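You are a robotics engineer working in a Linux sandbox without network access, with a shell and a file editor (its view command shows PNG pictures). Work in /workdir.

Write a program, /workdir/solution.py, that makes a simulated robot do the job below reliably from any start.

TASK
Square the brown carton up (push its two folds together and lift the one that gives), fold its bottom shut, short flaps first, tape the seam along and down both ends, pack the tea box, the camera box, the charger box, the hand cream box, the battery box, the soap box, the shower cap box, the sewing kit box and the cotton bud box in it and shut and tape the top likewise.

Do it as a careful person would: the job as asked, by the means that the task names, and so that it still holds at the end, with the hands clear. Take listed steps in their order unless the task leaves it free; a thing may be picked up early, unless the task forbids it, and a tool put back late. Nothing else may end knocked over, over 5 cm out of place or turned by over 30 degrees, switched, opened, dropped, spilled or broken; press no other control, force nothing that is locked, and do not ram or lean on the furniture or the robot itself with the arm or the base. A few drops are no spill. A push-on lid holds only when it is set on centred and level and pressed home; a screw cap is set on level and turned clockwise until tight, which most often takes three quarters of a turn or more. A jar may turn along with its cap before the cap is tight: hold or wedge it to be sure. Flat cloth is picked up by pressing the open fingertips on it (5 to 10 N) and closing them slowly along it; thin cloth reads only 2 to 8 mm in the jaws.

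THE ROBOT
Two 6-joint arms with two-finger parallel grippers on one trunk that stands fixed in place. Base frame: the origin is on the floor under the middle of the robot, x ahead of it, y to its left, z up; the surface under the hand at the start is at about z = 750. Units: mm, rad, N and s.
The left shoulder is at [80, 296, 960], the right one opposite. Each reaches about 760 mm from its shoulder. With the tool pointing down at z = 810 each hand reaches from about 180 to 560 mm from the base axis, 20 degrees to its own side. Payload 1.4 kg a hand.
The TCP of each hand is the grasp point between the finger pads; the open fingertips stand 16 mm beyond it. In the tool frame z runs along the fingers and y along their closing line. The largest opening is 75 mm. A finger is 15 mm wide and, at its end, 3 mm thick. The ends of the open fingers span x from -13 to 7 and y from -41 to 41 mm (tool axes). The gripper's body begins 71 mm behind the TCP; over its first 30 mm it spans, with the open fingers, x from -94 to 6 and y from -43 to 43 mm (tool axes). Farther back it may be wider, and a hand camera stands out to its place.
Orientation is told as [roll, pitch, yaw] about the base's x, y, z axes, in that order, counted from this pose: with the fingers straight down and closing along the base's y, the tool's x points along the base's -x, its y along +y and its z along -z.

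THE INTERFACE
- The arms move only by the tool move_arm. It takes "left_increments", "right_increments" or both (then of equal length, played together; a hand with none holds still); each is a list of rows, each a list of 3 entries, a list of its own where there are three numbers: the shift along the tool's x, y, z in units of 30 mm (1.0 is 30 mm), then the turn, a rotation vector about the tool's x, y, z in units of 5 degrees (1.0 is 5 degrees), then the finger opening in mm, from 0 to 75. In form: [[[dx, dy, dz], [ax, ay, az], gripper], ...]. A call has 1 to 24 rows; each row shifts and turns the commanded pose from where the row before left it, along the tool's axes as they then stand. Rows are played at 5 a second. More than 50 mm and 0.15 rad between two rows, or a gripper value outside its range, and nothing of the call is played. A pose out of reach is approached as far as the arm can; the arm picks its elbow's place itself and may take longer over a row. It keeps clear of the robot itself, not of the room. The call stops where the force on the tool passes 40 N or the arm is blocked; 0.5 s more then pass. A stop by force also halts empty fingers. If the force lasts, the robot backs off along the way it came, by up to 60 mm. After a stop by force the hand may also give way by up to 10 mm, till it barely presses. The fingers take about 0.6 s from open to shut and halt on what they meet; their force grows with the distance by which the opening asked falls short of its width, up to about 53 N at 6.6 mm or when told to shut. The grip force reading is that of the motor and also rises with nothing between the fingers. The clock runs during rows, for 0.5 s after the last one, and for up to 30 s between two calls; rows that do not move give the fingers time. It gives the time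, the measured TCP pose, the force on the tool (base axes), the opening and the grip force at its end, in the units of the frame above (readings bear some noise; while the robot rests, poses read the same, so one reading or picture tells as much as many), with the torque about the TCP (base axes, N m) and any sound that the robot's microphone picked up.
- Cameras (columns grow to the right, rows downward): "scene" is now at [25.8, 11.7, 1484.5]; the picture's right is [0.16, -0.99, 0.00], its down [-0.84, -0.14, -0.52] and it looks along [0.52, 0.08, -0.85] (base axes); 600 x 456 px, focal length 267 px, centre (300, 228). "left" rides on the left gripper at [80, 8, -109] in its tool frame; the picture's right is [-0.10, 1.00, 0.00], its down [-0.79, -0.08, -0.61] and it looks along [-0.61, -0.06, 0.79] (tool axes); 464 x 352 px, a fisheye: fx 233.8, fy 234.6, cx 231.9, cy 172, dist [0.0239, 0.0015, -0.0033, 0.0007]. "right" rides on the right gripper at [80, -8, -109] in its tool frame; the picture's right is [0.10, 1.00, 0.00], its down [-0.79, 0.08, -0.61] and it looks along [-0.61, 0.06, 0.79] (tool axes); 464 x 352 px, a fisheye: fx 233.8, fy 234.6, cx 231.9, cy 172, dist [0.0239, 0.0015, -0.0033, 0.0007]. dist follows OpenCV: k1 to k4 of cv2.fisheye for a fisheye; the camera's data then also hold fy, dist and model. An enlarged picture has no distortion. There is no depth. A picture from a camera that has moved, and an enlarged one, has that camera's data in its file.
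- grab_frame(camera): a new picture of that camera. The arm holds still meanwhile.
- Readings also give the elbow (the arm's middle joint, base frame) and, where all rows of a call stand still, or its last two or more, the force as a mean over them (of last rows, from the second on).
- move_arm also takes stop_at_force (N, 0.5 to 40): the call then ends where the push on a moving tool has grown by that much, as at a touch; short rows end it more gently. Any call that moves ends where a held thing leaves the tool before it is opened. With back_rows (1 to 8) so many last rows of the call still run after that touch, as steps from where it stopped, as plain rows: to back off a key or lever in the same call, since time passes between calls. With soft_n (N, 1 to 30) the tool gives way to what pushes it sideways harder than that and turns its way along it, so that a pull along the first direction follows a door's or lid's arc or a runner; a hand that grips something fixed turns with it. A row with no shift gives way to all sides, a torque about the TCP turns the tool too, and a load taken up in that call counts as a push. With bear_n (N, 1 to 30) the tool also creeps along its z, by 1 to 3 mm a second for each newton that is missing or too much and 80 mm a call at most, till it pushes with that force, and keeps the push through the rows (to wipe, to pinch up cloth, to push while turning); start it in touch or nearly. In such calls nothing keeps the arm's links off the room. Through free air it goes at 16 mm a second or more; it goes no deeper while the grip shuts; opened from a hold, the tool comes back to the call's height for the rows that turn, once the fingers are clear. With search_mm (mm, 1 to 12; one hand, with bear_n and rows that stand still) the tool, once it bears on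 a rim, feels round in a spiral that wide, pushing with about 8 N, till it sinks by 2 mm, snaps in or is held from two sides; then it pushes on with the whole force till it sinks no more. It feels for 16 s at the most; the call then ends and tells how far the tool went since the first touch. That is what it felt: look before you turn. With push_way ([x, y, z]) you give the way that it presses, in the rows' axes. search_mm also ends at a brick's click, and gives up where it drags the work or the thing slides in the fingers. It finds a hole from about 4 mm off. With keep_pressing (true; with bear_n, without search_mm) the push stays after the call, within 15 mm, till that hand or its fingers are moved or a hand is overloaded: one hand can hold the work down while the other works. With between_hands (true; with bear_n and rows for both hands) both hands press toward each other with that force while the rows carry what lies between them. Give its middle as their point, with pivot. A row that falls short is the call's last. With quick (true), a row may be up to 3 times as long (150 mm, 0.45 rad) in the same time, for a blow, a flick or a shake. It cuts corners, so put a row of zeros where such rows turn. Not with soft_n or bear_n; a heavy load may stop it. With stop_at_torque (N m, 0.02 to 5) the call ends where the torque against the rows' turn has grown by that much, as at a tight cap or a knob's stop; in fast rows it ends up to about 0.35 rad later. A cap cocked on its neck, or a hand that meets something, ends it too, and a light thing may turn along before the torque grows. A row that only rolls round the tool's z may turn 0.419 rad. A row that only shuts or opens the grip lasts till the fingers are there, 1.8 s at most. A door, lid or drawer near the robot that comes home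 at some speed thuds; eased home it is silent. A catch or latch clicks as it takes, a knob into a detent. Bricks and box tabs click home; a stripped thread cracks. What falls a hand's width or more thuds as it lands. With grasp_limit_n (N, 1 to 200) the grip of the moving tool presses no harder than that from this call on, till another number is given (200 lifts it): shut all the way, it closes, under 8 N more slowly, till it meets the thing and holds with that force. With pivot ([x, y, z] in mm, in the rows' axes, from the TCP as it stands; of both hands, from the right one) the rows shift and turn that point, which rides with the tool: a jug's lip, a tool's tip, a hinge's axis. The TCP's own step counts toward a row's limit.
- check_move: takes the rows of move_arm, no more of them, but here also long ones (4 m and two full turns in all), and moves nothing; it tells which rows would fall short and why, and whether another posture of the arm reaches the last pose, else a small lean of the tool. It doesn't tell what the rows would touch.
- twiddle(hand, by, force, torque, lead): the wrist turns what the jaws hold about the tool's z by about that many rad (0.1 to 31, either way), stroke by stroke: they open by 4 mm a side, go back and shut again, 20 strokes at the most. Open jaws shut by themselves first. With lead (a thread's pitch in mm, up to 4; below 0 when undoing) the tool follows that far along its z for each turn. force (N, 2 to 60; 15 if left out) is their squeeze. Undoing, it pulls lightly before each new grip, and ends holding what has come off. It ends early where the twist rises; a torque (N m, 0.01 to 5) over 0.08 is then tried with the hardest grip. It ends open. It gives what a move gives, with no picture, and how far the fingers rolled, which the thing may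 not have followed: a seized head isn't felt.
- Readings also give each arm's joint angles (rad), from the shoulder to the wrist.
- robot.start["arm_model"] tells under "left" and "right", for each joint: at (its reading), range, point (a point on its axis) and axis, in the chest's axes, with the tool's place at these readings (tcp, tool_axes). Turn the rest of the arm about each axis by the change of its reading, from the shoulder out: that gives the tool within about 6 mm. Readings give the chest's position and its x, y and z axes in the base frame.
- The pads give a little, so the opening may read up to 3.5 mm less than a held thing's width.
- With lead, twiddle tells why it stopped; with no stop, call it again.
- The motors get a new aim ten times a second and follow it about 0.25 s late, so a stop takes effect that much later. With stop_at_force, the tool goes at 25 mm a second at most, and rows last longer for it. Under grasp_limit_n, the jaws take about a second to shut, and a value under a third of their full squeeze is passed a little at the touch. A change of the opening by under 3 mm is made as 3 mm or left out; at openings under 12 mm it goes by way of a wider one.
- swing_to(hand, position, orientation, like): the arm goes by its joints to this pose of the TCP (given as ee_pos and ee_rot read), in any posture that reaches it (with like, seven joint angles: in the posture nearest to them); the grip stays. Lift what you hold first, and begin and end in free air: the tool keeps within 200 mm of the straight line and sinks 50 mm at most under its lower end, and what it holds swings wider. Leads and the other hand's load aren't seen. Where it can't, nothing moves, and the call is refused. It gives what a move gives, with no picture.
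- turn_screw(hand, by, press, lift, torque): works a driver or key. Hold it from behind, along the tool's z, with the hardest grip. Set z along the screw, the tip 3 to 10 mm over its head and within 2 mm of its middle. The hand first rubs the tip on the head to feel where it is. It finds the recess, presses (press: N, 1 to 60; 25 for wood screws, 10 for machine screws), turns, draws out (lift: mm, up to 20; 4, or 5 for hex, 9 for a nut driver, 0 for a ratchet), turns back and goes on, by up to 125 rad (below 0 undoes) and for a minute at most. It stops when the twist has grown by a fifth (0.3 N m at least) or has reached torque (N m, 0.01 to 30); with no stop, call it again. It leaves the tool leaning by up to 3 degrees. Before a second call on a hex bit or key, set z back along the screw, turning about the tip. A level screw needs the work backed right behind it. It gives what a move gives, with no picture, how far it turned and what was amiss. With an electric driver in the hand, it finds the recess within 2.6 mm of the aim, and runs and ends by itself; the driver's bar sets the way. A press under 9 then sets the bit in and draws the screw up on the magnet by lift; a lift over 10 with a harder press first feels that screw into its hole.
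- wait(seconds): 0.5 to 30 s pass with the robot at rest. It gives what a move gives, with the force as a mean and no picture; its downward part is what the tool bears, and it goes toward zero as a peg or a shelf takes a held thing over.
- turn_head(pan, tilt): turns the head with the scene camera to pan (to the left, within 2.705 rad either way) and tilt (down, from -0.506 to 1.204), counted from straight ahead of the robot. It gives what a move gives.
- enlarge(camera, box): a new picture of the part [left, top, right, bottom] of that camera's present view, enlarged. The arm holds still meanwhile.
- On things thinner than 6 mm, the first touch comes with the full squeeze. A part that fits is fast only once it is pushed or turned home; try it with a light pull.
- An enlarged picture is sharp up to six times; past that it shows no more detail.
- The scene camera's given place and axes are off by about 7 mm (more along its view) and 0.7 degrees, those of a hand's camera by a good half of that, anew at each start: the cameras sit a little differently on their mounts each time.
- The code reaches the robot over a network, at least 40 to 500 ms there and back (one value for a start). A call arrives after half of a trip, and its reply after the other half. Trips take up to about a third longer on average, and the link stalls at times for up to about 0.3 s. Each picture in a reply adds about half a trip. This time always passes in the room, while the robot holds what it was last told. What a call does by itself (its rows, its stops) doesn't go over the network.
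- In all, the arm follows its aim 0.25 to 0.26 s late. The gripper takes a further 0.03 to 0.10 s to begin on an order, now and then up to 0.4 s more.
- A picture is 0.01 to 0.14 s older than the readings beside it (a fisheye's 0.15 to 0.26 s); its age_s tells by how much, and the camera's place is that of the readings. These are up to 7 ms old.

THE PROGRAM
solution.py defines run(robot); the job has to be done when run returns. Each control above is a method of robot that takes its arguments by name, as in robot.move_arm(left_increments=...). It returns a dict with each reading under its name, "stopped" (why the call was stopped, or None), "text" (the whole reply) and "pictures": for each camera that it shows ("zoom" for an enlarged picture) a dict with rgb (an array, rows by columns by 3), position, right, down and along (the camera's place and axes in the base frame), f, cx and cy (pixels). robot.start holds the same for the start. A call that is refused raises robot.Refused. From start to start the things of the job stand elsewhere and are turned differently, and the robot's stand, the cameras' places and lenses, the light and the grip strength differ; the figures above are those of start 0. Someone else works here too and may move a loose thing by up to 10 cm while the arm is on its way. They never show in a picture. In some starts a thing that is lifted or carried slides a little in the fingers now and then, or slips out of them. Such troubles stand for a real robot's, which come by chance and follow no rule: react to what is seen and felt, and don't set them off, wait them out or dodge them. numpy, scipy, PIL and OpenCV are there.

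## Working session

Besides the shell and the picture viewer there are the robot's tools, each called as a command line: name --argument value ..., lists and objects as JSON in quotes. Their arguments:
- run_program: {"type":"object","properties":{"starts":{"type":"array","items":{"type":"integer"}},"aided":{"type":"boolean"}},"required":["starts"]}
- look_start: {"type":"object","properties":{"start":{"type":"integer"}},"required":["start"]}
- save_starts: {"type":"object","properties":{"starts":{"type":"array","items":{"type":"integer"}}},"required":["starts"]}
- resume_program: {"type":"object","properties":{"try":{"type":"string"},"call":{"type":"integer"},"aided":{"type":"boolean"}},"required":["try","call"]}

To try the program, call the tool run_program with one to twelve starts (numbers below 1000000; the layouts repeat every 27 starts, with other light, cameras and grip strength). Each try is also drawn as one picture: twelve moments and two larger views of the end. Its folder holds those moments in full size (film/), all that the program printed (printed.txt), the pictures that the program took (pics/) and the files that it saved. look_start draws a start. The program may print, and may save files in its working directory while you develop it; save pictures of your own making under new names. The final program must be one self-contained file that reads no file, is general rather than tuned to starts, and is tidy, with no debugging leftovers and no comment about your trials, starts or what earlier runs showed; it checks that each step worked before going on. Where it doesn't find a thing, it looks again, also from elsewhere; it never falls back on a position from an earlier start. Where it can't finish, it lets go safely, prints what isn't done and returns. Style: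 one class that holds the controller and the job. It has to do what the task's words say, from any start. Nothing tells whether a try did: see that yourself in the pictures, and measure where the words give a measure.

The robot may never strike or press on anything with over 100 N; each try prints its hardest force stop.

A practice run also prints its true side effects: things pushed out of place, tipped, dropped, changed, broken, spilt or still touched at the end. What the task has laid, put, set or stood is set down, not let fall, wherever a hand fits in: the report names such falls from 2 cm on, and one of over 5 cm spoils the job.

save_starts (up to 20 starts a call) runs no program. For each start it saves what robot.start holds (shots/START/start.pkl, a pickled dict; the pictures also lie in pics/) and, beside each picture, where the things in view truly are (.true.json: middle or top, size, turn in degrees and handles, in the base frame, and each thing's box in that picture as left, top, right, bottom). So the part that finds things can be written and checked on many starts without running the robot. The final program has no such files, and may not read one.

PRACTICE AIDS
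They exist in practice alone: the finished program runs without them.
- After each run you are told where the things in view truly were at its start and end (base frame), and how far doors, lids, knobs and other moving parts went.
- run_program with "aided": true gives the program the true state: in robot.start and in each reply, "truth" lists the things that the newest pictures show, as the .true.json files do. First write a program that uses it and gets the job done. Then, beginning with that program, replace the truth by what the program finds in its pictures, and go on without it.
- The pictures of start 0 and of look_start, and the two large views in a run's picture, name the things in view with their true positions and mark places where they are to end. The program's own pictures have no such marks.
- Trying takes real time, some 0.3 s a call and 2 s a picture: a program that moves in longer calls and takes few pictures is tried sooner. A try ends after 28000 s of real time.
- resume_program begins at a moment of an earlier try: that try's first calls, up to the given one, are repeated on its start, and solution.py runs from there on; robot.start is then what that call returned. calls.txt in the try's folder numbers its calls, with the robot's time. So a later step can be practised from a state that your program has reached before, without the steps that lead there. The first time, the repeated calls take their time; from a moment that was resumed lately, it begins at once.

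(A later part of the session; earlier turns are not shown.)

```bash
cd /workdir && cat src/a_wcarton.py src/b_motion.py src/c_look.py
```

```text
def carton_panels(x, stance):
    """The corners of the walls and flaps for rows of (x, y, z, yaw, shear, the four folds at the open end)."""
    lying, shut = stance
    u, v = heading(x[:, 3] - 90), heading(x[:, 3])
    mouth, across = (-v, Z + 0 * v) if lying else (Z + 0 * v, v)
    shear = x[:, 4:5]
    slant = u * cos(shear) + across * sin(shear)
    middle = x[:, :3] + Z * (5 + 84 * np.abs(sin(shear)) if lying else 52 if shut else 136)
    square = (u * sin(shear) - across * cos(shear))
    panels = []
    for i, (along, half, out, apart) in enumerate(((slant, 85, -square, -120 * u), (slant, 85, square, 120 * u),
                                                   (u, 120, -across, -85 * slant), (u, 120, across, 85 * slant))):
        centre, (height, inset) = middle + apart + 2.5 * out, (46.6, 5) if i < 2 else (51, 2)
        strips = [(centre - height * mouth, centre + height * mouth, half + 1)]
        for end, fold in (1, x[:, 5 + i, None]), (-1, 90.0 * shut):
            hinge = centre + end * height * mouth
            strips.append((hinge, hinge + (136 - height) * (end * mouth * cos(fold) - out * sin(fold)), half - inset))
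        panels += [np.stack([a - w * along, a + w * along, b + w * along, b - w * along], 1) for a, b, w in strips]
    return np.stack(panels, 1)


def _segments():
    """Short stretches of all panels' edges, as weights of the panels' corners."""
    corners, found = np.eye(48).reshape(12, 4, 48), []
    for panel, side in grid(range(12), range(4)).astype(int):
        if side or panel % 3:
            share = np.linspace(0.04, 0.96, 10 if side % 2 else 20).reshape(-1, 5, 1)
            found += list(corners[panel, side] * (1 - share) + corners[panel, (side + 1) % 4] * share)
    return np.array(found)


SEGMENTS = _segments()


def unhidden(eye, points, panels):
    """Which points no panel hides from the eye."""
    frame = np.stack([panels[:, 1] - panels[:, 0], panels[:, 3] - panels[:, 0]], -1)
    normal = unit(np.cross(frame[..., 0], frame[..., 1]))
    inward = np.linalg.inv(np.concatenate([frame, normal[..., None]], -1))
    start, end = (np.einsum('kij,...kj->...ki', inward, p[..., None, :] - panels[:, 0]) for p in (eye, points))
    crossing = start + (end - start) * (start[..., 2:] / (start[..., 2:] - end[..., 2:] + 1e-9))
    covers = (start[..., 2] * end[..., 2] < 0) & (np.abs(end[..., 2]) > 3) & (np.abs(crossing[..., :2] - 0.5) < 0.52).all(-1)
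    return ~covers.any(-1)


def snap(view, lines, x, start, spread, reach):
    """Moves the parameters x so that the lines(x) come to lie on edges within reach pixels of them."""
    probes = np.eye(len(x)) * 0.1
    pixels = project(view, lines(x + np.r_[probes[:1] * 0, probes]))
    normal = unit(pixels[0, :, -1] - pixels[0, :, 0] + 1e-6)[:, ::-1] * (1, -1)
    slopes = ((pixels[1:] - pixels[0]).mean(2) * normal).sum(-1).T / 0.1 * spread
    offsets = np.arange(-reach - 1, reach + 1.1, 0.5)
    band = pixels[0][:, None] + offsets[:, None, None] * normal[:, None, None]
    profile, seen = sample(view.sharp, band).mean(2), sample(view.clear, band).min((1, 2)) > 0.99
    strength = contrast(profile[:, 4:] - profile[:, :-4]) * np.exp(-(offsets[2:-2] / reach) ** 2 / 2) * seen[:, None]
    offset, trust = offsets[2:-2][strength.argmax(1)], np.maximum(strength.max(1) - 0.2, 0)
    step = np.zeros(len(x))
    for scale in reach, reach / 2, 1.2, 1.2:
        weight = trust / (1 + ((offset - slopes @ step) / scale) ** 2)
        step = np.linalg.lstsq(np.r_[slopes * weight[:, None], np.eye(len(x))],
                               np.r_[offset * weight, (start - x) / spread], rcond=None)[0]
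    return x + step * spread


def fit_carton(view, brown, stance, start, spread):
    """The carton's parameters that match the picture, first by its brown area, then by its edges.

    Also gives how much of it is brown and how much brown lies just outside it."""
    def cover(corners):
        mask = np.zeros(small.shape, np.uint8)
        for panel in np.clip(corners * 4, -9000, 9000).astype(np.int32):
            cv2.fillConvexPoly(mask, panel, 1, shift=4)
        return mask

    def area_score(tries, _):
        areas = [small[cover(corners) > 0].sum() for corners in project(view, carton_panels(tries, stance))]
        return areas - 3 * norm((tries - start) / spread) ** 2

    def lines(tries):
        return (segments.reshape(-1, 48) @ carton_panels(tries, stance).reshape(-1, 48, 3)).reshape(len(tries), -1, 5, 3)

    start, spread = vec(*start), vec(*spread) + 0.01
    small = ((brown - 0.5) * view.clear)[::4, ::4]
    x = climb(area_score, start, spread, 16, 150)[0]
    for reach in 12, 9, 6, 4, 3, 2:
        panels = carton_panels(x[None], stance)[0]
        segments = SEGMENTS[unhidden(view.position, SEGMENTS @ panels.reshape(48, 3), panels).all(1)]
        x = snap(view, lines, x, start, spread, reach)
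    inside = cover(project(view, panels))
    around = cv2.dilate(inside, np.ones((9, 9))) - cv2.dilate(inside, np.ones((3, 3)))
    return x, (small[inside > 0] > 0).sum() / max((small[inside > 0] != 0).sum(), 1), (small[around > 0] > 0).mean()


def brownness(view, table_tint):
    red, blue = np.moveaxis(view.sharp[..., :2] - table_tint, -1, 0)
    return (red > 0.1) & (red < 0.48) & (np.abs(blue + 1.35 * red) < 0.04 + 0.4 * red)
class Packer:
    """The controller and the job. A step that cannot be done raises RuntimeError."""

    def __init__(self, robot):
        self.robot = robot
        self.reading = robot.start
        self.sounds, self.boxes, self.fixtures, self.tried = [], {}, {}, Counter()
        self.offset = {hand: np.zeros(6) for hand in HANDS}
        self.mount = {camera: np.zeros(6) for camera in (*HANDS, 'scene')}
        self.trim = {hand: np.zeros(6) for hand in HANDS}
        self.drift = {hand: np.zeros(6) for hand in HANDS}
        self.contact = {hand: TIP for hand in HANDS}
        self.load = {hand: (0.0, ZERO) for hand in HANDS}
        self.sent = {hand: self.read_pose(hand) for hand in HANDS}
        self.want = {hand: way(*self.pose(hand), min(75.0, self.opening(hand))) for hand in HANDS}

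    # ---------------------------------------------------------------- readings

    def call(self, control, **arguments):
        reply = getattr(self.robot, control)(**arguments)
        if 'left_ee_pos' in reply:
            self.reading = reply
        self.sounds += [line for line in reply['text'].split('\n') if line.startswith('heard')]
        return reply

    def read_pose(self, hand):
        R = Rotation.from_euler('xyz', self.reading[hand + '_ee_rot']).as_matrix() @ np.diag([-1.0, 1, -1])
        return vec(*self.reading[hand + '_ee_pos']), R

    def joints(self, hand):
        return inverse(hand, *self.read_pose(hand))[0] + self.offset[hand] - PLAY * self.drift[hand]

    def pose(self, hand):
        return forward(hand, self.joints(hand))

    def opening(self, hand):
        return self.reading[hand + '_opening']

    # ---------------------------------------------------------------- motion

    def filled(self, hand, path):
        ways = [self.want[hand]]
        for step in path if isinstance(path, list) else [path]:
            ways.append(tuple(old if new is None else new for old, new in zip(ways[-1], step)))
        return ways

    def move(self, step=30, by_joints=False, fragile=False, pressing=False, **paths):
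        """Takes the hands through their waypoints together."""
        ways = {hand: self.filled(hand, path) for hand, path in paths.items()}
        rows = {hand: [] for hand in ways}
        for i in range(1, max(map(len, ways.values()))):
            legs = {hand: (w[min(i - 1, len(w) - 1)], w[min(i, len(w) - 1)]) for hand, w in ways.items()}
            count = 1
            for hand, (a, b) in legs.items():
                p, R = forward(hand, self.leg(hand, a, b, 16, by_joints))
                angle = norm(rotvec(R[1:] @ R[:-1].transpose(0, 2, 1))).max()
                count = max(count, 16 * norm(np.diff(p, axis=0)).max() / step, 16 * angle / min(0.13, step / 130),
                            norm(b[3] - a[3]) / 4, 4 * (abs(b[2] - a[2]) > 2))
            count = int(np.ceil(count - 0.01))
            for hand, (a, b) in legs.items():
                q = self.leg(hand, a, b, count, by_joints)
                rows[hand] += [(q[k], b[2], a[3] + (b[3] - a[3]) * k / count) for k in range(1, count + 1)]
        self.play(rows, fragile, pressing)

    def swing(self, step=42, **paths):
        self.move(step, by_joints=True, **paths)

    @staticmethod
    def leg(hand, a, b, count, by_joints):
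        share = np.linspace(0, 1, count + 1)[:, None]
        if by_joints:
            q, margin = inverse(hand, np.array([a[0], b[0]]), np.array([a[1], b[1]]))
            q = q[0] + share * (q[1] - q[0])
        else:
            R = a[1] @ Rotation.from_rotvec(share * rotvec(a[1].T @ b[1])).as_matrix()
            q, margin = inverse(hand, a[0] + share * (b[0] - a[0]), R)
        if margin[1:].min() < min(margin[0], 0) - 0.06:
            raise RuntimeError(f'the {hand} hand cannot reach {np.round(b[0])}')
        return np.clip(q, LOW, HIGH)

    def aims(self, hand, rows):
        """The poses to command for rows of (joints, grip, force), allowing for softness and friction."""
        q = np.array([row[0] for row in rows])
        weight, centre = self.load[hand]
        extra = give(hand, q, np.array([row[2] for row in rows]), self.contact[hand])
        extra += give(hand, q, weight * Z, centre) + self.trim[hand] - self.offset[hand]
        last = inverse(hand, *self.want[hand][:2])[0]
        for i, now in enumerate(q):
            self.drift[hand] = np.clip(self.drift[hand] + (now - last) / 0.003, -1, 1)
            extra[i] += (LAG + PLAY) * self.drift[hand]
            last = now
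        return list(zip(*forward(hand, np.clip(q + extra, LOW + 0.003, HIGH - 0.003))))

    def play(self, rows, fragile, pressing):
        """Sends rows to the arms. A lost grip ends it only if fragile, a jolt only if not pressing."""
        total = len(next(iter(rows.values())))
        done = stops = 0
        while done < total:
            part = {hand: rows[hand][done:done + 20] for hand in rows}
            aims = {hand: self.aims(hand, part[hand]) for hand in part}
            steps, source = self.increments(aims, part)
            for first in range(0, len(source), 24):
                reply = self.call('move_arm', **{hand + '_increments': steps[hand][first:first + 24] for hand in part})
                short = re.findall(r'(left|right) hand out of reach.*?row (\d+).*?short by ([\d.]+) mm', reply['text'])
                halt = re.search(r'row (\d+)', reply['stopped'] or '')
                row = int(halt[1]) if halt else int(short[0][1]) if short else 24
                last = source[min(first + row, len(source)) - 1]
                if short or reply['stopped']:
                    break
            for hand in part:
                q, grip, force = part[hand][last]
                self.want[hand] = (*forward(hand, q), grip, force)
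                self.sent[hand] = aims[hand][last]
            done += last + 1
            if reply['stopped']:
                stops += 1
                self.sent = {hand: self.read_pose(hand) for hand in HANDS}
                harmless = not fragile if 'left the tool' in reply['stopped'] else pressing and 'force' in reply['stopped']
                if stops > 3 or not harmless:
                    self.halt(reply['stopped'].split(';')[0])
                for hand in HANDS:
                    rows.setdefault(hand, [(inverse(hand, *self.want[hand][:2])[0], *self.want[hand][2:])] * total)
                done -= 1
            elif short:
                for hand, _, _ in short:
                    extra = inverse(hand, *self.sent[hand])[0] - part[hand][last][0]
                    self.sent[hand] = forward(hand, self.joints(hand) + extra)
                if max(float(gap) for _, _, gap in short) > 25:
                    self.halt('a hand could not get there')

    def halt(self, reason):
        for hand in HANDS:
            self.want[hand] = way(*self.pose(hand), self.want[hand][2])
        raise RuntimeError(reason)

    def increments(self, aims, rows):
        """Commanded poses as rows of move_arm, split where too long, and the pose that each row leads to."""
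        steps, source, last = {hand: [] for hand in aims}, [], dict(self.sent)
        for i in range(len(next(iter(aims.values())))):
            gaps = {hand: (aims[hand][i][0] - last[hand][0], rotvec(last[hand][1].T @ aims[hand][i][1]))
                    for hand in aims}
            count = int(max(max(norm(shift) / 49, norm(twist) / 0.148) for shift, twist in gaps.values())) + 1
            source += [i] * count
            for hand, (shift, twist) in gaps.items():
                for k in range(count):
                    R = last[hand][1] @ Rotation.from_rotvec(twist * k / count).as_matrix()
                    steps[hand].append([(R.T @ shift / count / 30).tolist(),
                                        (np.degrees(twist) / count / 5).tolist(), float(rows[hand][i][1])])
                last[hand] = aims[hand][i]
        return steps, source

    def settle(self, hand, tolerance=3.0):
        """Trims the command of a hand in free air until it reads where it is wanted."""
        for _ in range(3):
            p, R = self.pose(hand)
            if norm(p + R @ self.contact[hand] - self.want[hand][0] - self.want[hand][1] @ self.contact[hand]) < tolerance:
                return
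            miss = inverse(hand, *self.want[hand][:2])[0] - self.joints(hand)
            self.trim[hand] = np.clip(self.trim[hand] + 0.9 * miss, -0.08, 0.08)
            self.move(**{hand: way()})

    def shifted(self, hand, shift, grip=None):
        return way(self.want[hand][0] + shift, None, grip)

    def withdrawn(self, hand, distance):
        p, R = self.want[hand][:2]
        return loose_way(hand, p - distance * R[:, 2], R)

    def relax(self):
        """Takes the strain out of both arms: they are to stay where they are."""
        self.move(**{hand: way(*self.pose(hand)) for hand in HANDS})

    # ---------------------------------------------------------------- looking

    def view_of(self, camera, picture):
        """The picture with its camera's corrected pose, and the robot marked as hiding things."""
        view, mount = make_view(picture), self.mount[camera]
        if camera == 'scene':
            view = view._replace(position=view.position + view.axes @ mount[:3], axes=view.axes @ spin(mount[3:]))
        else:
            (read_p, read_R), (p, R) = self.read_pose(camera), self.pose(camera)
            view = view._replace(position=p + R @ (read_R.T @ (view.position - read_p) + mount[:3]),
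                                 axes=R @ spin(mount[3:]) @ read_R.T @ view.axes)
        for hand in HANDS:
            p, R = self.pose(hand)
            finger, other, body, camera_part = hand_parts(self.opening(hand))
            for part in finger, other, grid((-97, 0), (-75, 75), (-62, -90)):
                hide(view, p + part @ R.T)
            if hand != camera:
                ball = unit(grid(*[(-1, -0.4, 0.4, 1)] * 3)) * 55
                wrist, elbow = p - R @ vec(44, 0, 200), vec(*self.reading[hand + '_elbow'])
                for part in (p + body @ R.T, p + np.r_[camera_part, [(0, 0, -120)]] @ R.T,
                             np.r_[wrist + ball, elbow + ball], np.r_[elbow + ball, arm_base(hand) + ball]):
                    hide(view, part)
        return view

    def look(self, camera):
        return self.view_of(camera, self.call('grab_frame', camera=camera)['pictures'][camera])

    def zoom(self, centre, radius):
        """The head camera's enlarged view of a place."""
        whole = 2 * self.head.middle + 1
        half = whole / whole[0] * min(self.head.focal[0] * radius / norm(centre - self.head.position) * 1.35, whole[0] / 2)
        middle = np.clip(project(self.head, centre), half, whole - half)
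        reply = self.call('enlarge', camera='scene', box=[int(edge) for edge in (*(middle - half), *(middle + half))])
        return self.view_of('scene', reply['pictures']['zoom'])

    def find_boxes(self, names):
        """Finds boxes in the head camera's enlarged views: where they were, lying anywhere, or tipped over."""
        def weigh(name, box, score):
            best[name] = max(best[name], (box, score), key=lambda match: match[1])

        best = dict.fromkeys(names, (None, 0))
        for attempt in range(3):
            views = [self.zoom(vec(*place, TABLE), 270 + 50 * attempt) for place in ((480, 270), (560, -110))]
            for view, name in product(views, names):
                if name in self.boxes:
                    box, score = fit_box(view, self.boxes[name], (5, 5, 0, 5))
                    weigh(name, box, 1.25 * score * likeness(view, name, box, self.table_tint))
            for view, name, side in product(views, names, range(3 if attempt else 1)):
                if best[name][1] < 1.4:
                    box, score = find_box(view, name, np.roll(BOXES[name], side) / 2, self.table, self.table_tint)
                    weigh(name, box, score * (0.85 if side else 1))
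            missing = [name for name in names if best[name][1] < 0.9]
            if not missing:
                return {name: best[name][0] for name in names}
            self.park(aside=(60, -60, 0)[attempt])
        raise RuntimeError('cannot find the ' + ', '.join(missing) + ' box')

    def see_carton(self, stance, guess, spread):
        """Finds the carton near the guess (x, y, yaw, shear, four folds) and sets the frame by it."""
        x, spread = np.insert(vec(*guess), 2, TABLE), np.insert(vec(*spread), 2, 0)
        for attempt in range(3):
            view = self.zoom(carton_panels(x[None], stance).mean((0, 1, 2)), 200 + 2 * spread[0])
            found, inside, around = fit_carton(view, brownness(view, self.table_tint), stance, x, spread)
            self.report_carton(stance, x, found, inside, around)
            if inside > 0.85 and around < 0.2 and norm(found[:2] - x[:2]) < 60:
                break
            x[:2], spread[[0, 1, 3]] = found[:2], (45, 45, 15)
        else:
            raise RuntimeError('cannot make out the carton')
        (lying, shut), self.shear, self.folds = stance, found[4], found[5:]
        shift = -85 * cos(self.shear) * heading(found[3] - 90) if lying else (98.6 if shut else 182.6) * Z
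        self.set_frame(found[:3] + shift, found[3])

    def see_flat(self, centre, spread):
        self.see_carton((True, False), (*centre[:2], 0, 2, 0, 0, 0, 0), (spread, spread, 18, 0, 0, 0, 0, 0))
        self.flat = self.fixtures['flat'] = Block(self.at(85, 0, 0), self.yaw, vec(136, 205, 12))

    def take_stock(self):
        """Finds the boxes and the carton, and calibrates the arms and cameras on the boxes."""
        self.swing(**{hand: loose_way(hand, np.r_[p[:2], 1040], R) for hand, (p, R, _, _) in self.want.items()})
        self.park()
        self.call('turn_head', pan=0, tilt=1.0)
        self.head = self.look('scene')
        table = grid(np.arange(380, 660, 10), np.arange(100, 380, 10), (TABLE,))
        self.table_tint = np.median(sample(self.head.sharp, project(self.head, table)), 0)[:2]
        self.table = find_table(self.head, self.table_tint)
        self.boxes = self.find_boxes(list(BOXES))
        self.see_flat(vec(450, -170), 80)
        ahead, left = heading(self.table.yaw), heading(self.table.yaw + 90)
        middle = self.table.centre + (self.origin @ left) * left
        self.fixtures['leaflet'] = Block(middle + 275 * ahead, self.table.yaw, vec(50, 220, 300))
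        self.fixtures['wall'] = Block(middle + 630 * left, self.table.yaw, vec(600, 50, 600))
        self.calibrate({hand: self.survey(hand) for hand in HANDS})
        self.see_flat(self.flat.centre, 15)

    # ---------------------------------------------------------------- calibration

    def vantage(self, hand, pitch, roll):
        """The pose with that wrist from which the hand's camera sees most of the boxes near by."""
        p = grid(np.arange(340, 620, 30), SIDE[hand] * np.arange(-30, 330, 30), (915,))
        out = heading(bearing((p - arm_base(hand)).T))
        R = tool_axes(out * cos(pitch) - Z * sin(pitch), -out) @ turn(Z, roll * SIDE[hand])
        local = (np.array([box.centre for box in self.boxes.values()]) - p[:, None]) @ R - vec(80, 0, -109)
        tilt, aside = np.degrees(np.arctan2(-local[..., 0], local[..., 2])), np.abs(unit(local)[..., 1])
        worth = (tilt > 2) * (tilt < 45) * (aside < 0.65) * np.where(tilt > 28, 0.4, 1) * 300 / np.maximum(norm(local), 260)
        best = np.argmax(worth.sum(1) - 0.1 * self.awkwardness(hand, '', p, R, 75)[0])
        return way(p[best], R[best], 75)

    def sightings(self, view):
        """Where the boxes in a hand camera's view are, as the camera's present pose has it."""
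        def outline(box):
            return box.centre + EDGES[:, ::3].reshape(-1, 3) * box.half @ turn(Z, -box.yaw)

        def open_to_view(name, box):
            rays = outline(box) + np.linspace(0, 0.5, 12)[:, None, None] * (view.position - outline(box))
            free = np.min([gap(other, rays).min(0) for key, other in self.boxes.items() if key != name], 0) > 0
            return (free * sample(view.clear, project(view, outline(box)))).mean()

        def score(x, reach):
            Q = spin(x[:, :3])
            return sum(box_score(view, box.half, view.position + x[:, 3:] + Q @ (box.centre - view.position),
                                 Q @ turn(Z, box.yaw), reach) for box in near.values())

        near = {name: box for name, box in self.boxes.items()
                if norm(box.centre - view.position) < 480 and open_to_view(name, box) > 0.5}
        if len(near) < 2:
            return {}
        x = climb(score, np.zeros(6), (2.5, 2.5, 2.5, 8, 8, 6), 20, 240)[0]
        Q = spin(x[:3])
        given, view = view, view._replace(position=view.position - Q.T @ x[3:], axes=Q.T @ view.axes)
        fits = {name: fit_box(view, box, (3, 3, 3, 3)) for name, box in near.items() if open_to_view(name, box) > 0.8}
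        return {name: given.position + Q @ (box.centre - view.position) for name, (box, score) in fits.items() if score > 1}

    def survey(self, hand):
        """What the hand's camera sees of the boxes and of its own fingertips, in the tool frame."""
        seen, views = [], []
        for pitch, roll in (80, 0), (72, -85), (52, 0), (66, 70):
            self.swing(**{hand: self.vantage(hand, pitch, roll)})
            view, (p, R) = self.look(hand), self.pose(hand)
            views.append(view.sharp[..., 2])
            seen += [(self.joints(hand), name, RANGE * (point - view.position) @ R) for name, point in self.sightings(view).items()]
        guesses = project(view, p + FINGERTIPS @ R.T)
        pixels = np.array([fingertip_pixel(np.max(views, 0), guess) for guess in guesses])
        tips = sight(view, pixels) @ view.axes.T @ R if abs(np.diff((pixels - guesses)[:, 1])) < 6 else np.zeros((2, 3))
        self.park(hand)
        return seen, tips, (view.position - p) @ R

    def calibrate(self, surveys):
        """Finds the errors of the joints' readings and of the three cameras' mounts."""
        def boxes(error):
            eye, rays = self.head.position + self.head.axes @ error[:3], centres - self.head.position
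            rays = rays @ self.head.axes @ spin(error[3:]).T @ self.head.axes.T
            return dict(zip(self.boxes, eye + rays * (centres[:, 2:] - eye[2]) / rays[:, 2:]))

        def residuals(x):
            places, parts = boxes(x[:6]), []
            for hand, error in zip(HANDS, x[6:].reshape(2, 12)):
                seen, tips, eye = surveys[hand]
                joints, names, rays = map(np.array, zip(*seen))
                p, R = forward(hand, joints + np.radians(error[:6]))
                eye, rays = eye + error[6:9], rays @ spin(error[9:]).T
                miss = np.einsum('nji,nj->ni', R, [places[name] for name in names] - p) - eye - rays
                miss -= 0.75 * unit(rays) * (miss * unit(rays)).sum(1, keepdims=True)
                parts += [miss * 90 / norm(rays)[:, None], 2 * np.cross(FINGERTIPS - eye, tips @ spin(error[9:]).T)]
            return np.concatenate(parts)

        centres = np.array([box.centre for box in self.boxes.values()])
        x = refine(residuals, vec(4, 4, 9, *[0.4] * 3, *[0.45, 0.6, 0.8, 1.3, 1.3, 1.6, 5, 3, 6, 0.3, 0.3, 0.3] * 2))
        if np.median(norm(residuals(x))) > 2:
            raise RuntimeError('the cameras do not agree on where the boxes are')
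        self.mount['scene'] = x[:6]
        self.boxes = {name: self.boxes[name]._replace(centre=centre) for name, centre in boxes(x[:6]).items()}
        for hand, error in zip(HANDS, x[6:].reshape(2, 12)):
            self.offset[hand], self.mount[hand] = np.radians(error[:6]), error[6:]
            self.want[hand] = way(*self.pose(hand), self.want[hand][2])
```

```bash
cd /workdir && cat src/d_job.py
```

```text
    # ---------------------------------------------------------------- the carton's frame

    def set_frame(self, origin, yaw):
        """u runs to the right along the carton, v away from the robot."""
        self.origin, self.yaw, self.u, self.v = origin, yaw, heading(yaw - 90), heading(yaw)

    def at(self, a, b, z):
        return self.origin + a * self.u + b * self.v + z * Z

    def both(self, make, *stages):
        """Paths for the two hands from make(hand, *stage)."""
        return {hand: [make(hand, *stage) for stage in stages] for hand in HANDS}

    def park(self, *hands, aside=0):
        """Takes hands up and aside, out of the head camera's view of the work."""
        self.swing(**{hand: way(vec(310 - aside / 2, (340 + aside) * SIDE[hand], 1040),
                                tool_axes(heading(SIDE[hand] * 10) * 0.3 - Z, -X)) for hand in hands or HANDS})

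    # ---------------------------------------------------------------- the tape gun

    def shift_gun(self, grip, yaw, to_grip, to_yaw):
        """Lifts the lying gun by its handle and lays it down elsewhere."""
        R, to_R = (tool_axes(-Z, -heading(angle)) for angle in (yaw, to_yaw))
        self.swing(right=loose_way(RIGHT, grip + 90 * Z, R, 60))
        self.move(right=way(grip + 50 * Z, R))
        self.settle(RIGHT)
        self.move(15, right=[way(grip), way(grip=0)])
        self.load[RIGHT] = (5.0, vec(-54, 15, 0))
        self.move(15, right=[way(grip + 25 * Z), way(to_grip + 25 * Z, to_R), way(to_grip)])
        self.load[RIGHT] = (0.0, ZERO)
        self.move(right=[way(), way(grip=60), way(to_grip + 50 * Z), loose_way(RIGHT, to_grip + 110 * Z, to_R)])

    # ---------------------------------------------------------------- squaring

    def drag(self, spots, origin, yaw):
        """Slides the carton to another place under two fingertips, the left and the right one's at spots."""
        paths = {}
        for hand, (a, b, z) in zip(HANDS, spots):
            track = [self.origin + share * (origin - self.origin) + z * Z
                     + turn(Z, self.yaw + share * (yaw - self.yaw)) @ vec(b, -a, 0) for share in (0, 0.33, 0.67, 1)]
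            p, q = track[0], track[-1]
            R = within_reach(hand, [p + 60 * Z, q + 60 * Z], tool_axes(-Z, arm_base(hand) - p), (3, 1, 2), 0.12)
            pull = 3 * unit(q - p) - 6 * Z
            paths[hand] = [tip_way(p + 60 * Z, R, 0), tip_way(p + 10 * Z, R), tip_way(p, R, 0, -6 * Z),
                           *[tip_way(point, R, 0, pull) for point in track], tip_way(q, R, 0, -4 * Z),
                           tip_way(q, R), tip_way(q + 60 * Z, R)]
        self.swing(**{hand: path[0] for hand, path in paths.items()})
        self.move(**{hand: path[1] for hand, path in paths.items()})
        self.move(12, pressing=True, **{hand: path[2:] for hand, path in paths.items()})

    def at_fold(self, hand, a, z, force, lean):
        """The edge of the upper fingertip at a fold of the flat carton."""
        inward, grip = self.u * SIDE[hand], 0 if hand == LEFT else 10
        R = tool_axes(inward * sin(lean) - Z * cos(lean) + 0.35 * self.v, -self.v)
        edge = TIP - Y * SIDE[hand] * (3 + grip / 2)
        return way(self.at(a, -10, z + (6 + grip) * sin(lean)) - R @ edge, R, grip, force)

    def square_up(self, left_lean=40, right_lean=37):
        """Pushes the folds together, lifts the right one and takes it well past upright."""
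        u = self.u

        def left(a, z, force=ZERO, more=0):
            return self.at_fold(LEFT, a, z, force, left_lean + more)

        def right(a, z, force=ZERO, more=0):
            return self.at_fold(RIGHT, a, z, force, right_lean + more)

        def arc(angle, push):
            return right(120 + 170 * cos(angle), 170 * sin(angle) - 6, -push * (u * cos(angle) + Z * sin(angle)),
                         -angle / 10)

        self.swing(left=left(-140, 90), right=right(310, 90))
        self.move(left=left(-138, 25), right=right(308, 25))
        self.move(8, pressing=True, left=left(-132, 0, -8 * Z), right=right(304, 0, -2 * Z))
        self.move(8, pressing=True, right=right(278, 0, -5 * u - 2 * Z))
        self.show()
        self.origin = self.origin - 12 * u
        self.move(10, pressing=True, left=left(-120, 0, 11 * u - 8 * Z), right=right(290, 0, -14 * u - 2 * Z))
        self.show()
        stages = ((14, 17), (30, 14), (55, 8), (80, 6), (98, 6))
        self.move(10, pressing=True, right=[arc(*stage) for stage in stages],
                  left=[left(-120, 0, max(push * cos(angle) - 3, 0) * u - 8 * Z, angle / 10) for angle, push in stages])
        self.move(left=[left(-140, 70, more=10), left(-280, 170)])
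        self.move(10, right=[arc(115, 7), arc(135, 7), arc(120, 3), arc(105, 3), arc(90, 3), right(210, 215, more=-9)])

    # ---------------------------------------------------------------- turning the carton

    def on_short_flap(self, hand, edge, yaw, tilt, pitch, grip=None, back=0, lift=0, shear=90):
        """A pinch on the near short flap of the carton tilted up about its far edge on the table."""
        ahead, u = heading(yaw), heading(yaw - 90)
        along, across = ahead * cos(tilt) - Z * sin(tilt), ahead * sin(tilt) + Z * cos(tilt)
        flap = u * cos(shear) + across * sin(shear)
        fingers = along * cos(pitch) - flap * sin(pitch)
        p = edge + (3 + lift) * Z - SIDE[hand] * 121 * u + 92 * flap - (self.length - (19 if pitch > 0 else 30)) * along - back * fingers
        return way(p, tool_axes(fingers, -flap), grip)

    def stand_up(self, to_centre, to_yaw):
        """Takes the lying carton by its near short flaps and stands it on its far end."""
        start, yaw, shear = self.at(0, self.length - 135, 0), self.yaw, self.shear
        end = to_centre - 86 * heading(to_yaw)
        half, half_yaw = 0.65 * start + 0.35 * end, min(to_yaw, to_yaw / 4)
        pinch = self.on_short_flap
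        self.swing(left=pinch(LEFT, start + 120 * Z, yaw, 0, 40, 75, 45, 0, shear))
        self.move(left=[pinch(LEFT, start, yaw, 0, 20, 75, 46, 0, shear), pinch(LEFT, start, yaw, 0, 15, 75, 0, 0, shear),
                        way(grip=0)])
        self.note_('pinched')
        self.move(15, left=[pinch(LEFT, start, yaw, 10, 15, 0, 0, 0, 85), pinch(LEFT, (start + half) / 2, yaw, 30, 15),
                            pinch(LEFT, half, half_yaw, 50, 15)])
        self.note_('50')
        self.swing(right=pinch(RIGHT, half, half_yaw, 50, -35, 75, 100))
        self.move(right=[pinch(RIGHT, half, half_yaw, 50, -35), way(grip=0)])
        self.note_('right')
        self.move(left=[way(grip=24), pinch(LEFT, half, half_yaw, 50, -35), way(grip=0)])
        self.note_('regrasped')
        self.move(15, **self.both(pinch, (0.6 * half + 0.4 * end, max(half_yaw, to_yaw / 3) if to_yaw > 0 else to_yaw, 66, -35, 0, 0, 8),
                                  (end + 15 * Y, min(to_yaw, to_yaw / 2), 84, -35, 0, 0, 8), (end, to_yaw, 93, -35, 0, 0, 8),
                                  (end, to_yaw, 90, -35, 0, 0, -3)))
        self.relax()
        self.set_frame(to_centre + (self.length - 87.5) * Z, to_yaw)

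    def bent(self, hand, end, *folds):
        """The path that folds the upright short flap at one end, pinched by a hand, inward by these angles."""
        p, R = self.want[hand][:2]
        hinge = np.r_[p[:2], self.origin[2]]
        turns = [turn(self.v, fold * SIDE[end]) for fold in folds]
        return [way(hinge + Q @ (p - hinge), Q @ R) for Q in turns]

    def splay(self, to_centre, to_yaw):
        """Bends the short flaps, both still pinched, outward and draws the carton to the packing place."""
        self.move(15, **{hand: self.bent(hand, hand, -25, -50, -78, -42) for hand in HANDS})
        self.note_('splayed')
        self.move(left=[way(grip=30), self.withdrawn(LEFT, 70)])
        p, R = self.want[RIGHT][:2]
        Q = turn(Z, to_yaw - self.yaw)
        self.move(15, right=way(np.r_[to_centre[:2], self.origin[2]] + Q @ (p - self.origin), Q @ R))
        self.move(right=way(grip=30))
        self.move(right=self.withdrawn(RIGHT, 70))

    # ---------------------------------------------------------------- folding

    def crease(self, end):
        self.move(15, right=self.bent(RIGHT, end, 15, 30, 52, 25))
        self.move(right=[way(grip=40), self.withdrawn(RIGHT, 75)])

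    def crease_left(self):
        R = tool_axes(self.v * sin(35) - Z * cos(35), -self.v)
        p = self.at(-121, 6, 68)
        self.swing(right=loose_way(RIGHT, p + 65 * Z - 30 * self.v, R, 60))
        self.move(right=[way(p, R), way(grip=0)])
        self.crease(LEFT)

    def fingertip(self, hand, a, b, z, lean, grip=None, force=ZERO):
        """A fingertip over the carton, the hand leaning out over its own end."""
        inward = self.u * SIDE[hand]
        if hand == LEFT:
            return tip_way(self.at(a, b, z), tool_axes(inward * sin(lean) - Z * cos(lean), -Z), grip, force)
        R = tool_axes(inward * sin(lean) - Z * cos(lean) + 0.45 * self.v, -self.v)
        return tip_way(self.at(a, b, z), within_reach(hand, self.at(a, b, z), R), grip, force)

    def bar(self, a, z, lean=36):
        """The right hand with the slope of its fingers about level, to press the short flaps down."""
        R = turn(self.u, 6) @ tool_axes(-self.u * sin(lean) - Z * cos(lean), -self.u)
        return tip_way(self.at(a, -24, z), within_reach(RIGHT, self.at(a, -24, z), R, (1, 3, 2), 0.04), 0)

    def fold_short_flaps(self):
        self.swing(right=self.bar(10, 125, 45))
        for stage in ((10, 90, 45), (-10, 50, 42), (-35, 0), (-38, -35)):
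            self.move(15, right=self.bar(*stage))
            self.note_('right')
        self.move(right=[self.bar(-35, 40), self.bar(-35, 115), self.bar(-120, 115)])
        for stage in ((-115, 85, 34), (-90, 55, 30), (-56, 25, 27), (-52, -8)):
            self.move(15, right=self.bar(*stage))
            self.note_('left')

    def on_long_flap(self, side, fold, grip=None, back=0):
        """The left hand at the left end of the back (side 1) or front (-1) long flap."""
        flap, pitch = Z * cos(fold) - side * self.v * sin(fold), 6
        fingers = self.u * cos(pitch) - flap * sin(pitch)
        return way(self.at(-102, 84 * side, 4) + 60 * flap - back * fingers, tool_axes(fingers, -flap), grip)

    def fold_long_flaps(self):
        pinch, tip = self.on_long_flap, self.fingertip
        leave = [self.bar(-45, 70), self.bar(0, 130)]
        self.see_standing()
        self.swing(left=pinch(1, 0, 60, 80))
        self.move(left=[pinch(1, 0), way(grip=0)])
        self.move(12, left=[pinch(1, fold) for fold in (15, 30, 43)])
        self.note_('back 43')
        self.move(right=leave)
        self.move(12, left=[pinch(1, 60), pinch(1, 74)])
        self.note_('back 76')
        self.swing(right=tip(RIGHT, 85, 14, 120, 25, 0))
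        self.move(15, right=[tip(RIGHT, 70, 14, 60, 25), tip(RIGHT, 70, 14, 26, 25)])
        self.move(15, left=pinch(1, 78), right=tip(RIGHT, 70, 14, 18, 25, 0, -3 * Z))
        self.note_('R on')
        self.move(left=[way(grip=12), pinch(1, 78, back=70)])
        self.note_('released')
        self.move(12, right=tip(RIGHT, 70, 14, 7, 25, 0, -8 * Z))
        self.note_('back flat')
        self.move(left=[pinch(-1, 0, 60, 80), pinch(-1, 0), way(grip=0)])
        self.move(12, left=[pinch(-1, fold) for fold in (15, 30, 45, 60, 76)])
        self.note_('front')
        self.move(left=[way(grip=14), pinch(-1, 50, 50), pinch(-1, 50, back=75)])
        self.swing(left=self.straddle(-25, 120, a=-130))
        self.move(left=self.straddle(-30, 75))
        self.move(12, left=[self.straddle(-57 + 60 * sin(fold), 4 + 60 * cos(fold), (self.v * cos(fold) - Z * sin(fold)) * push)
                            for fold, push in ((15, 0), (35, 0), (55, 1), (72, 2))] + [self.straddle(0, 7, -12 * Z)])
        self.move(right=[tip(RIGHT, 70, 14, 7, 25), tip(RIGHT, 75, 10, 50, 25), tip(RIGHT, 160, -40, 130, 25)])

    def straddle(self, b, z, force=ZERO, a=-75):
        """The left hand's open fingertips, one for each long flap."""
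        R = tool_axes(self.u * sin(35) - Z * cos(35), -self.u)
        return tip_way(self.at(a, b, z), within_reach(LEFT, self.at(a, b, z), R, (2, 1, 2), 0.04), 52, force)

    # ---------------------------------------------------------------- taping

    def take_gun(self, grip, yaw):
        """Picks the lying gun up with the hand camera toward its nose."""
        R = tool_axes(-Z, heading(yaw))
        self.swing(right=loose_way(RIGHT, grip + 110 * Z, R, 60))
        self.move(right=way(grip + 50 * Z, R))
        self.settle(RIGHT)
        self.move(15, right=[way(grip), way(grip=0)])
        self.load[RIGHT], self.contact[RIGHT] = (5.0, vec(54, -15, 0)), ROLLER
        self.move(15, right=[way(grip + 50 * Z), loose_way(RIGHT, grip + 200 * Z, R)])

    def roller(self, a, z, lean, push=(0, 0), skew=0):
        """The gun nose down with its roller over the seam; push is along u and z."""
        u = heading(self.yaw - 90 + skew)
        R = tool_axes(np.cross(Z, u), u * sin(lean) - Z * cos(lean))
        return way(self.at(a, 0, z) + self.aside - R @ ROLLER, R, 0, push[0] * self.u + push[1] * Z)

    def anchor(self, z, force=ZERO, back=0):
        """The left fingertips on the far left corner of the shut carton, out of the gun's way."""
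        R = tool_axes(heading(-90) * sin(60) - Z * cos(60), -Z) @ turn(Z, -50)
        return tip_way(self.at(-78, 64, z) - back * R[:, 2], R, 0, force)

    def touch(self, normal, distance):
        """Corrects the roller's place by the face that it is pressed on."""
        p, R = self.pose(RIGHT)
        self.aside = self.aside + normal * ((p + R @ ROLLER - self.aside - self.origin) @ normal - distance)

    def tape(self):
        roller = self.roller
        self.aside = ZERO
        self.swing(right=roller(240, 60, 12))
        self.move(right=roller(165, 20, 12))
        self.settle(RIGHT)
        self.see_roller()
        self.move(15, right=[roller(160, -66, 12)])
        self.move(8, right=[roller(134, -66, 12), roller(134, -66, 12, (-4.5, 0))])
        self.note_('on wall')
        self.tape2()

    def tape2(self):
        roller = self.roller
        self.touch(self.u, 134)
        self.move(8, right=[roller(134, -6, 12, (-4.5, 0.5)), roller(134, 14, 12), roller(130, 32, 12),
                            roller(112, 30, 12), roller(112, 19, 12), roller(112, 19, 12, (0, -7))])
        self.touch(Z, 19)
        self.note_('edge')
        self.troller()
        self.move(8, right=roller(30, 19, 12, (-0.5, -7)))
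        self.note_('top')
        self.move(left=[self.straddle(0, 7), self.straddle(0, 50), self.straddle(30, 70, a=-200)])
        self.swing(left=self.anchor(50, back=40))
        self.move(left=self.anchor(25))
        self.move(12, left=[self.anchor(7), self.anchor(7, -17 * Z)])
        self.note_('anchored')
        self.move(8, right=[roller(-50, 19, 30, (-0.5, -7), 4), roller(-110, 19, 52, (-0.5, -7), 8)])
        self.note_('far edge')
        self.troller()
        self.move(8, right=[roller(-118, 19, 52, skew=8), roller(-144, 18, 52, skew=8), roller(-144, -8, 52, skew=8),
                            roller(-134, -8, 52, skew=8), roller(-134, -8, 52, (4.5, 0), 8)])
        self.touch(-self.u, 134)
        self.note_('round')
        self.move(8, right=roller(-134, -66, 52, (4.5, -0.5), 8))
        self.note_('down')
        self.troller()
        self.move(8, right=[roller(-134, -66, 52, skew=8), roller(-155, -60, 52, skew=8)])
        self.move(left=[self.anchor(7), self.anchor(40, back=30)])
        self.park(LEFT)
        self.move(right=roller(-165, 70, 40, skew=8))

    def put_gun(self, grip, yaw):
        R = tool_axes(-Z, heading(yaw))
        self.swing(right=[self.roller(240, 80, 12), loose_way(RIGHT, grip + 200 * Z, R)])
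        self.move(right=way(grip + 50 * Z, R))
        self.move(10, right=way(grip + 5 * Z))
        self.load[RIGHT], self.contact[RIGHT] = (0.0, ZERO), TIP
        self.move(10, right=[way(grip), way(), way(grip=60), way(grip + 50 * Z)])
        self.move(right=loose_way(RIGHT, grip + 130 * Z, R))

    def hook(self, hand, centre, yaw, pitch, gap=0, squeeze=0):
        """The pad of the outer one of the open fingers on an end wall, the inner finger beside a long wall."""
        inward, slant = heading(yaw - 90) * SIDE[hand], heading(yaw) * cos(pitch) - Z * sin(pitch)
        R = tool_axes(inward * sin(36) + slant * cos(36), np.cross(slant, heading(yaw - 90)))
        return way(centre - (124 + gap) * inward - R @ self.contact[hand], R, 75, squeeze * inward)

    def lay_down(self, to_centre, to_yaw):
        """Takes the carton between both hands and lays it on its back, its open end toward the robot."""
        start, yaw = self.at(0, -57, -62), self.yaw
        end = to_centre - 15 * heading(to_yaw) + 145 * Z
        top = (start + end) / 2 + 92 * Z
        self.contact = {hand: TIP + 37.5 * SIDE[hand] * Y for hand in HANDS}
        self.swing(**{hand: loose_way(hand, *self.hook(hand, start + 110 * Z, yaw, 45, 60)[:3]) for hand in HANDS})
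        self.move(**self.both(self.hook, (start + 30 * Z, yaw, 35, 70), (start, yaw, 27, 25)))
        self.note_('near')
        self.move(8, **self.both(self.hook, (start, yaw, 27), (start, yaw, 27, 0, 6)))
        self.note_('squeezed')
        for stage in ((start + 70 * Z, yaw, 35, 0, 6), (top, to_yaw, 62, 0, 6), (top, to_yaw, 92, 0, 6),
                      (end + 25 * Z - 20 * X, to_yaw, 94, 0, 6), (end - 5 * Z, to_yaw, 92, 0, 6)):
            self.move(10, **self.both(self.hook, stage))
            self.note_('turning')
        self.move(10, **self.both(self.hook, (end, to_yaw, 92), (end + 10 * Z, to_yaw, 85, 25), (end + 80 * Z, to_yaw, 70, 40)))
        self.contact = {hand: TIP for hand in HANDS}
```

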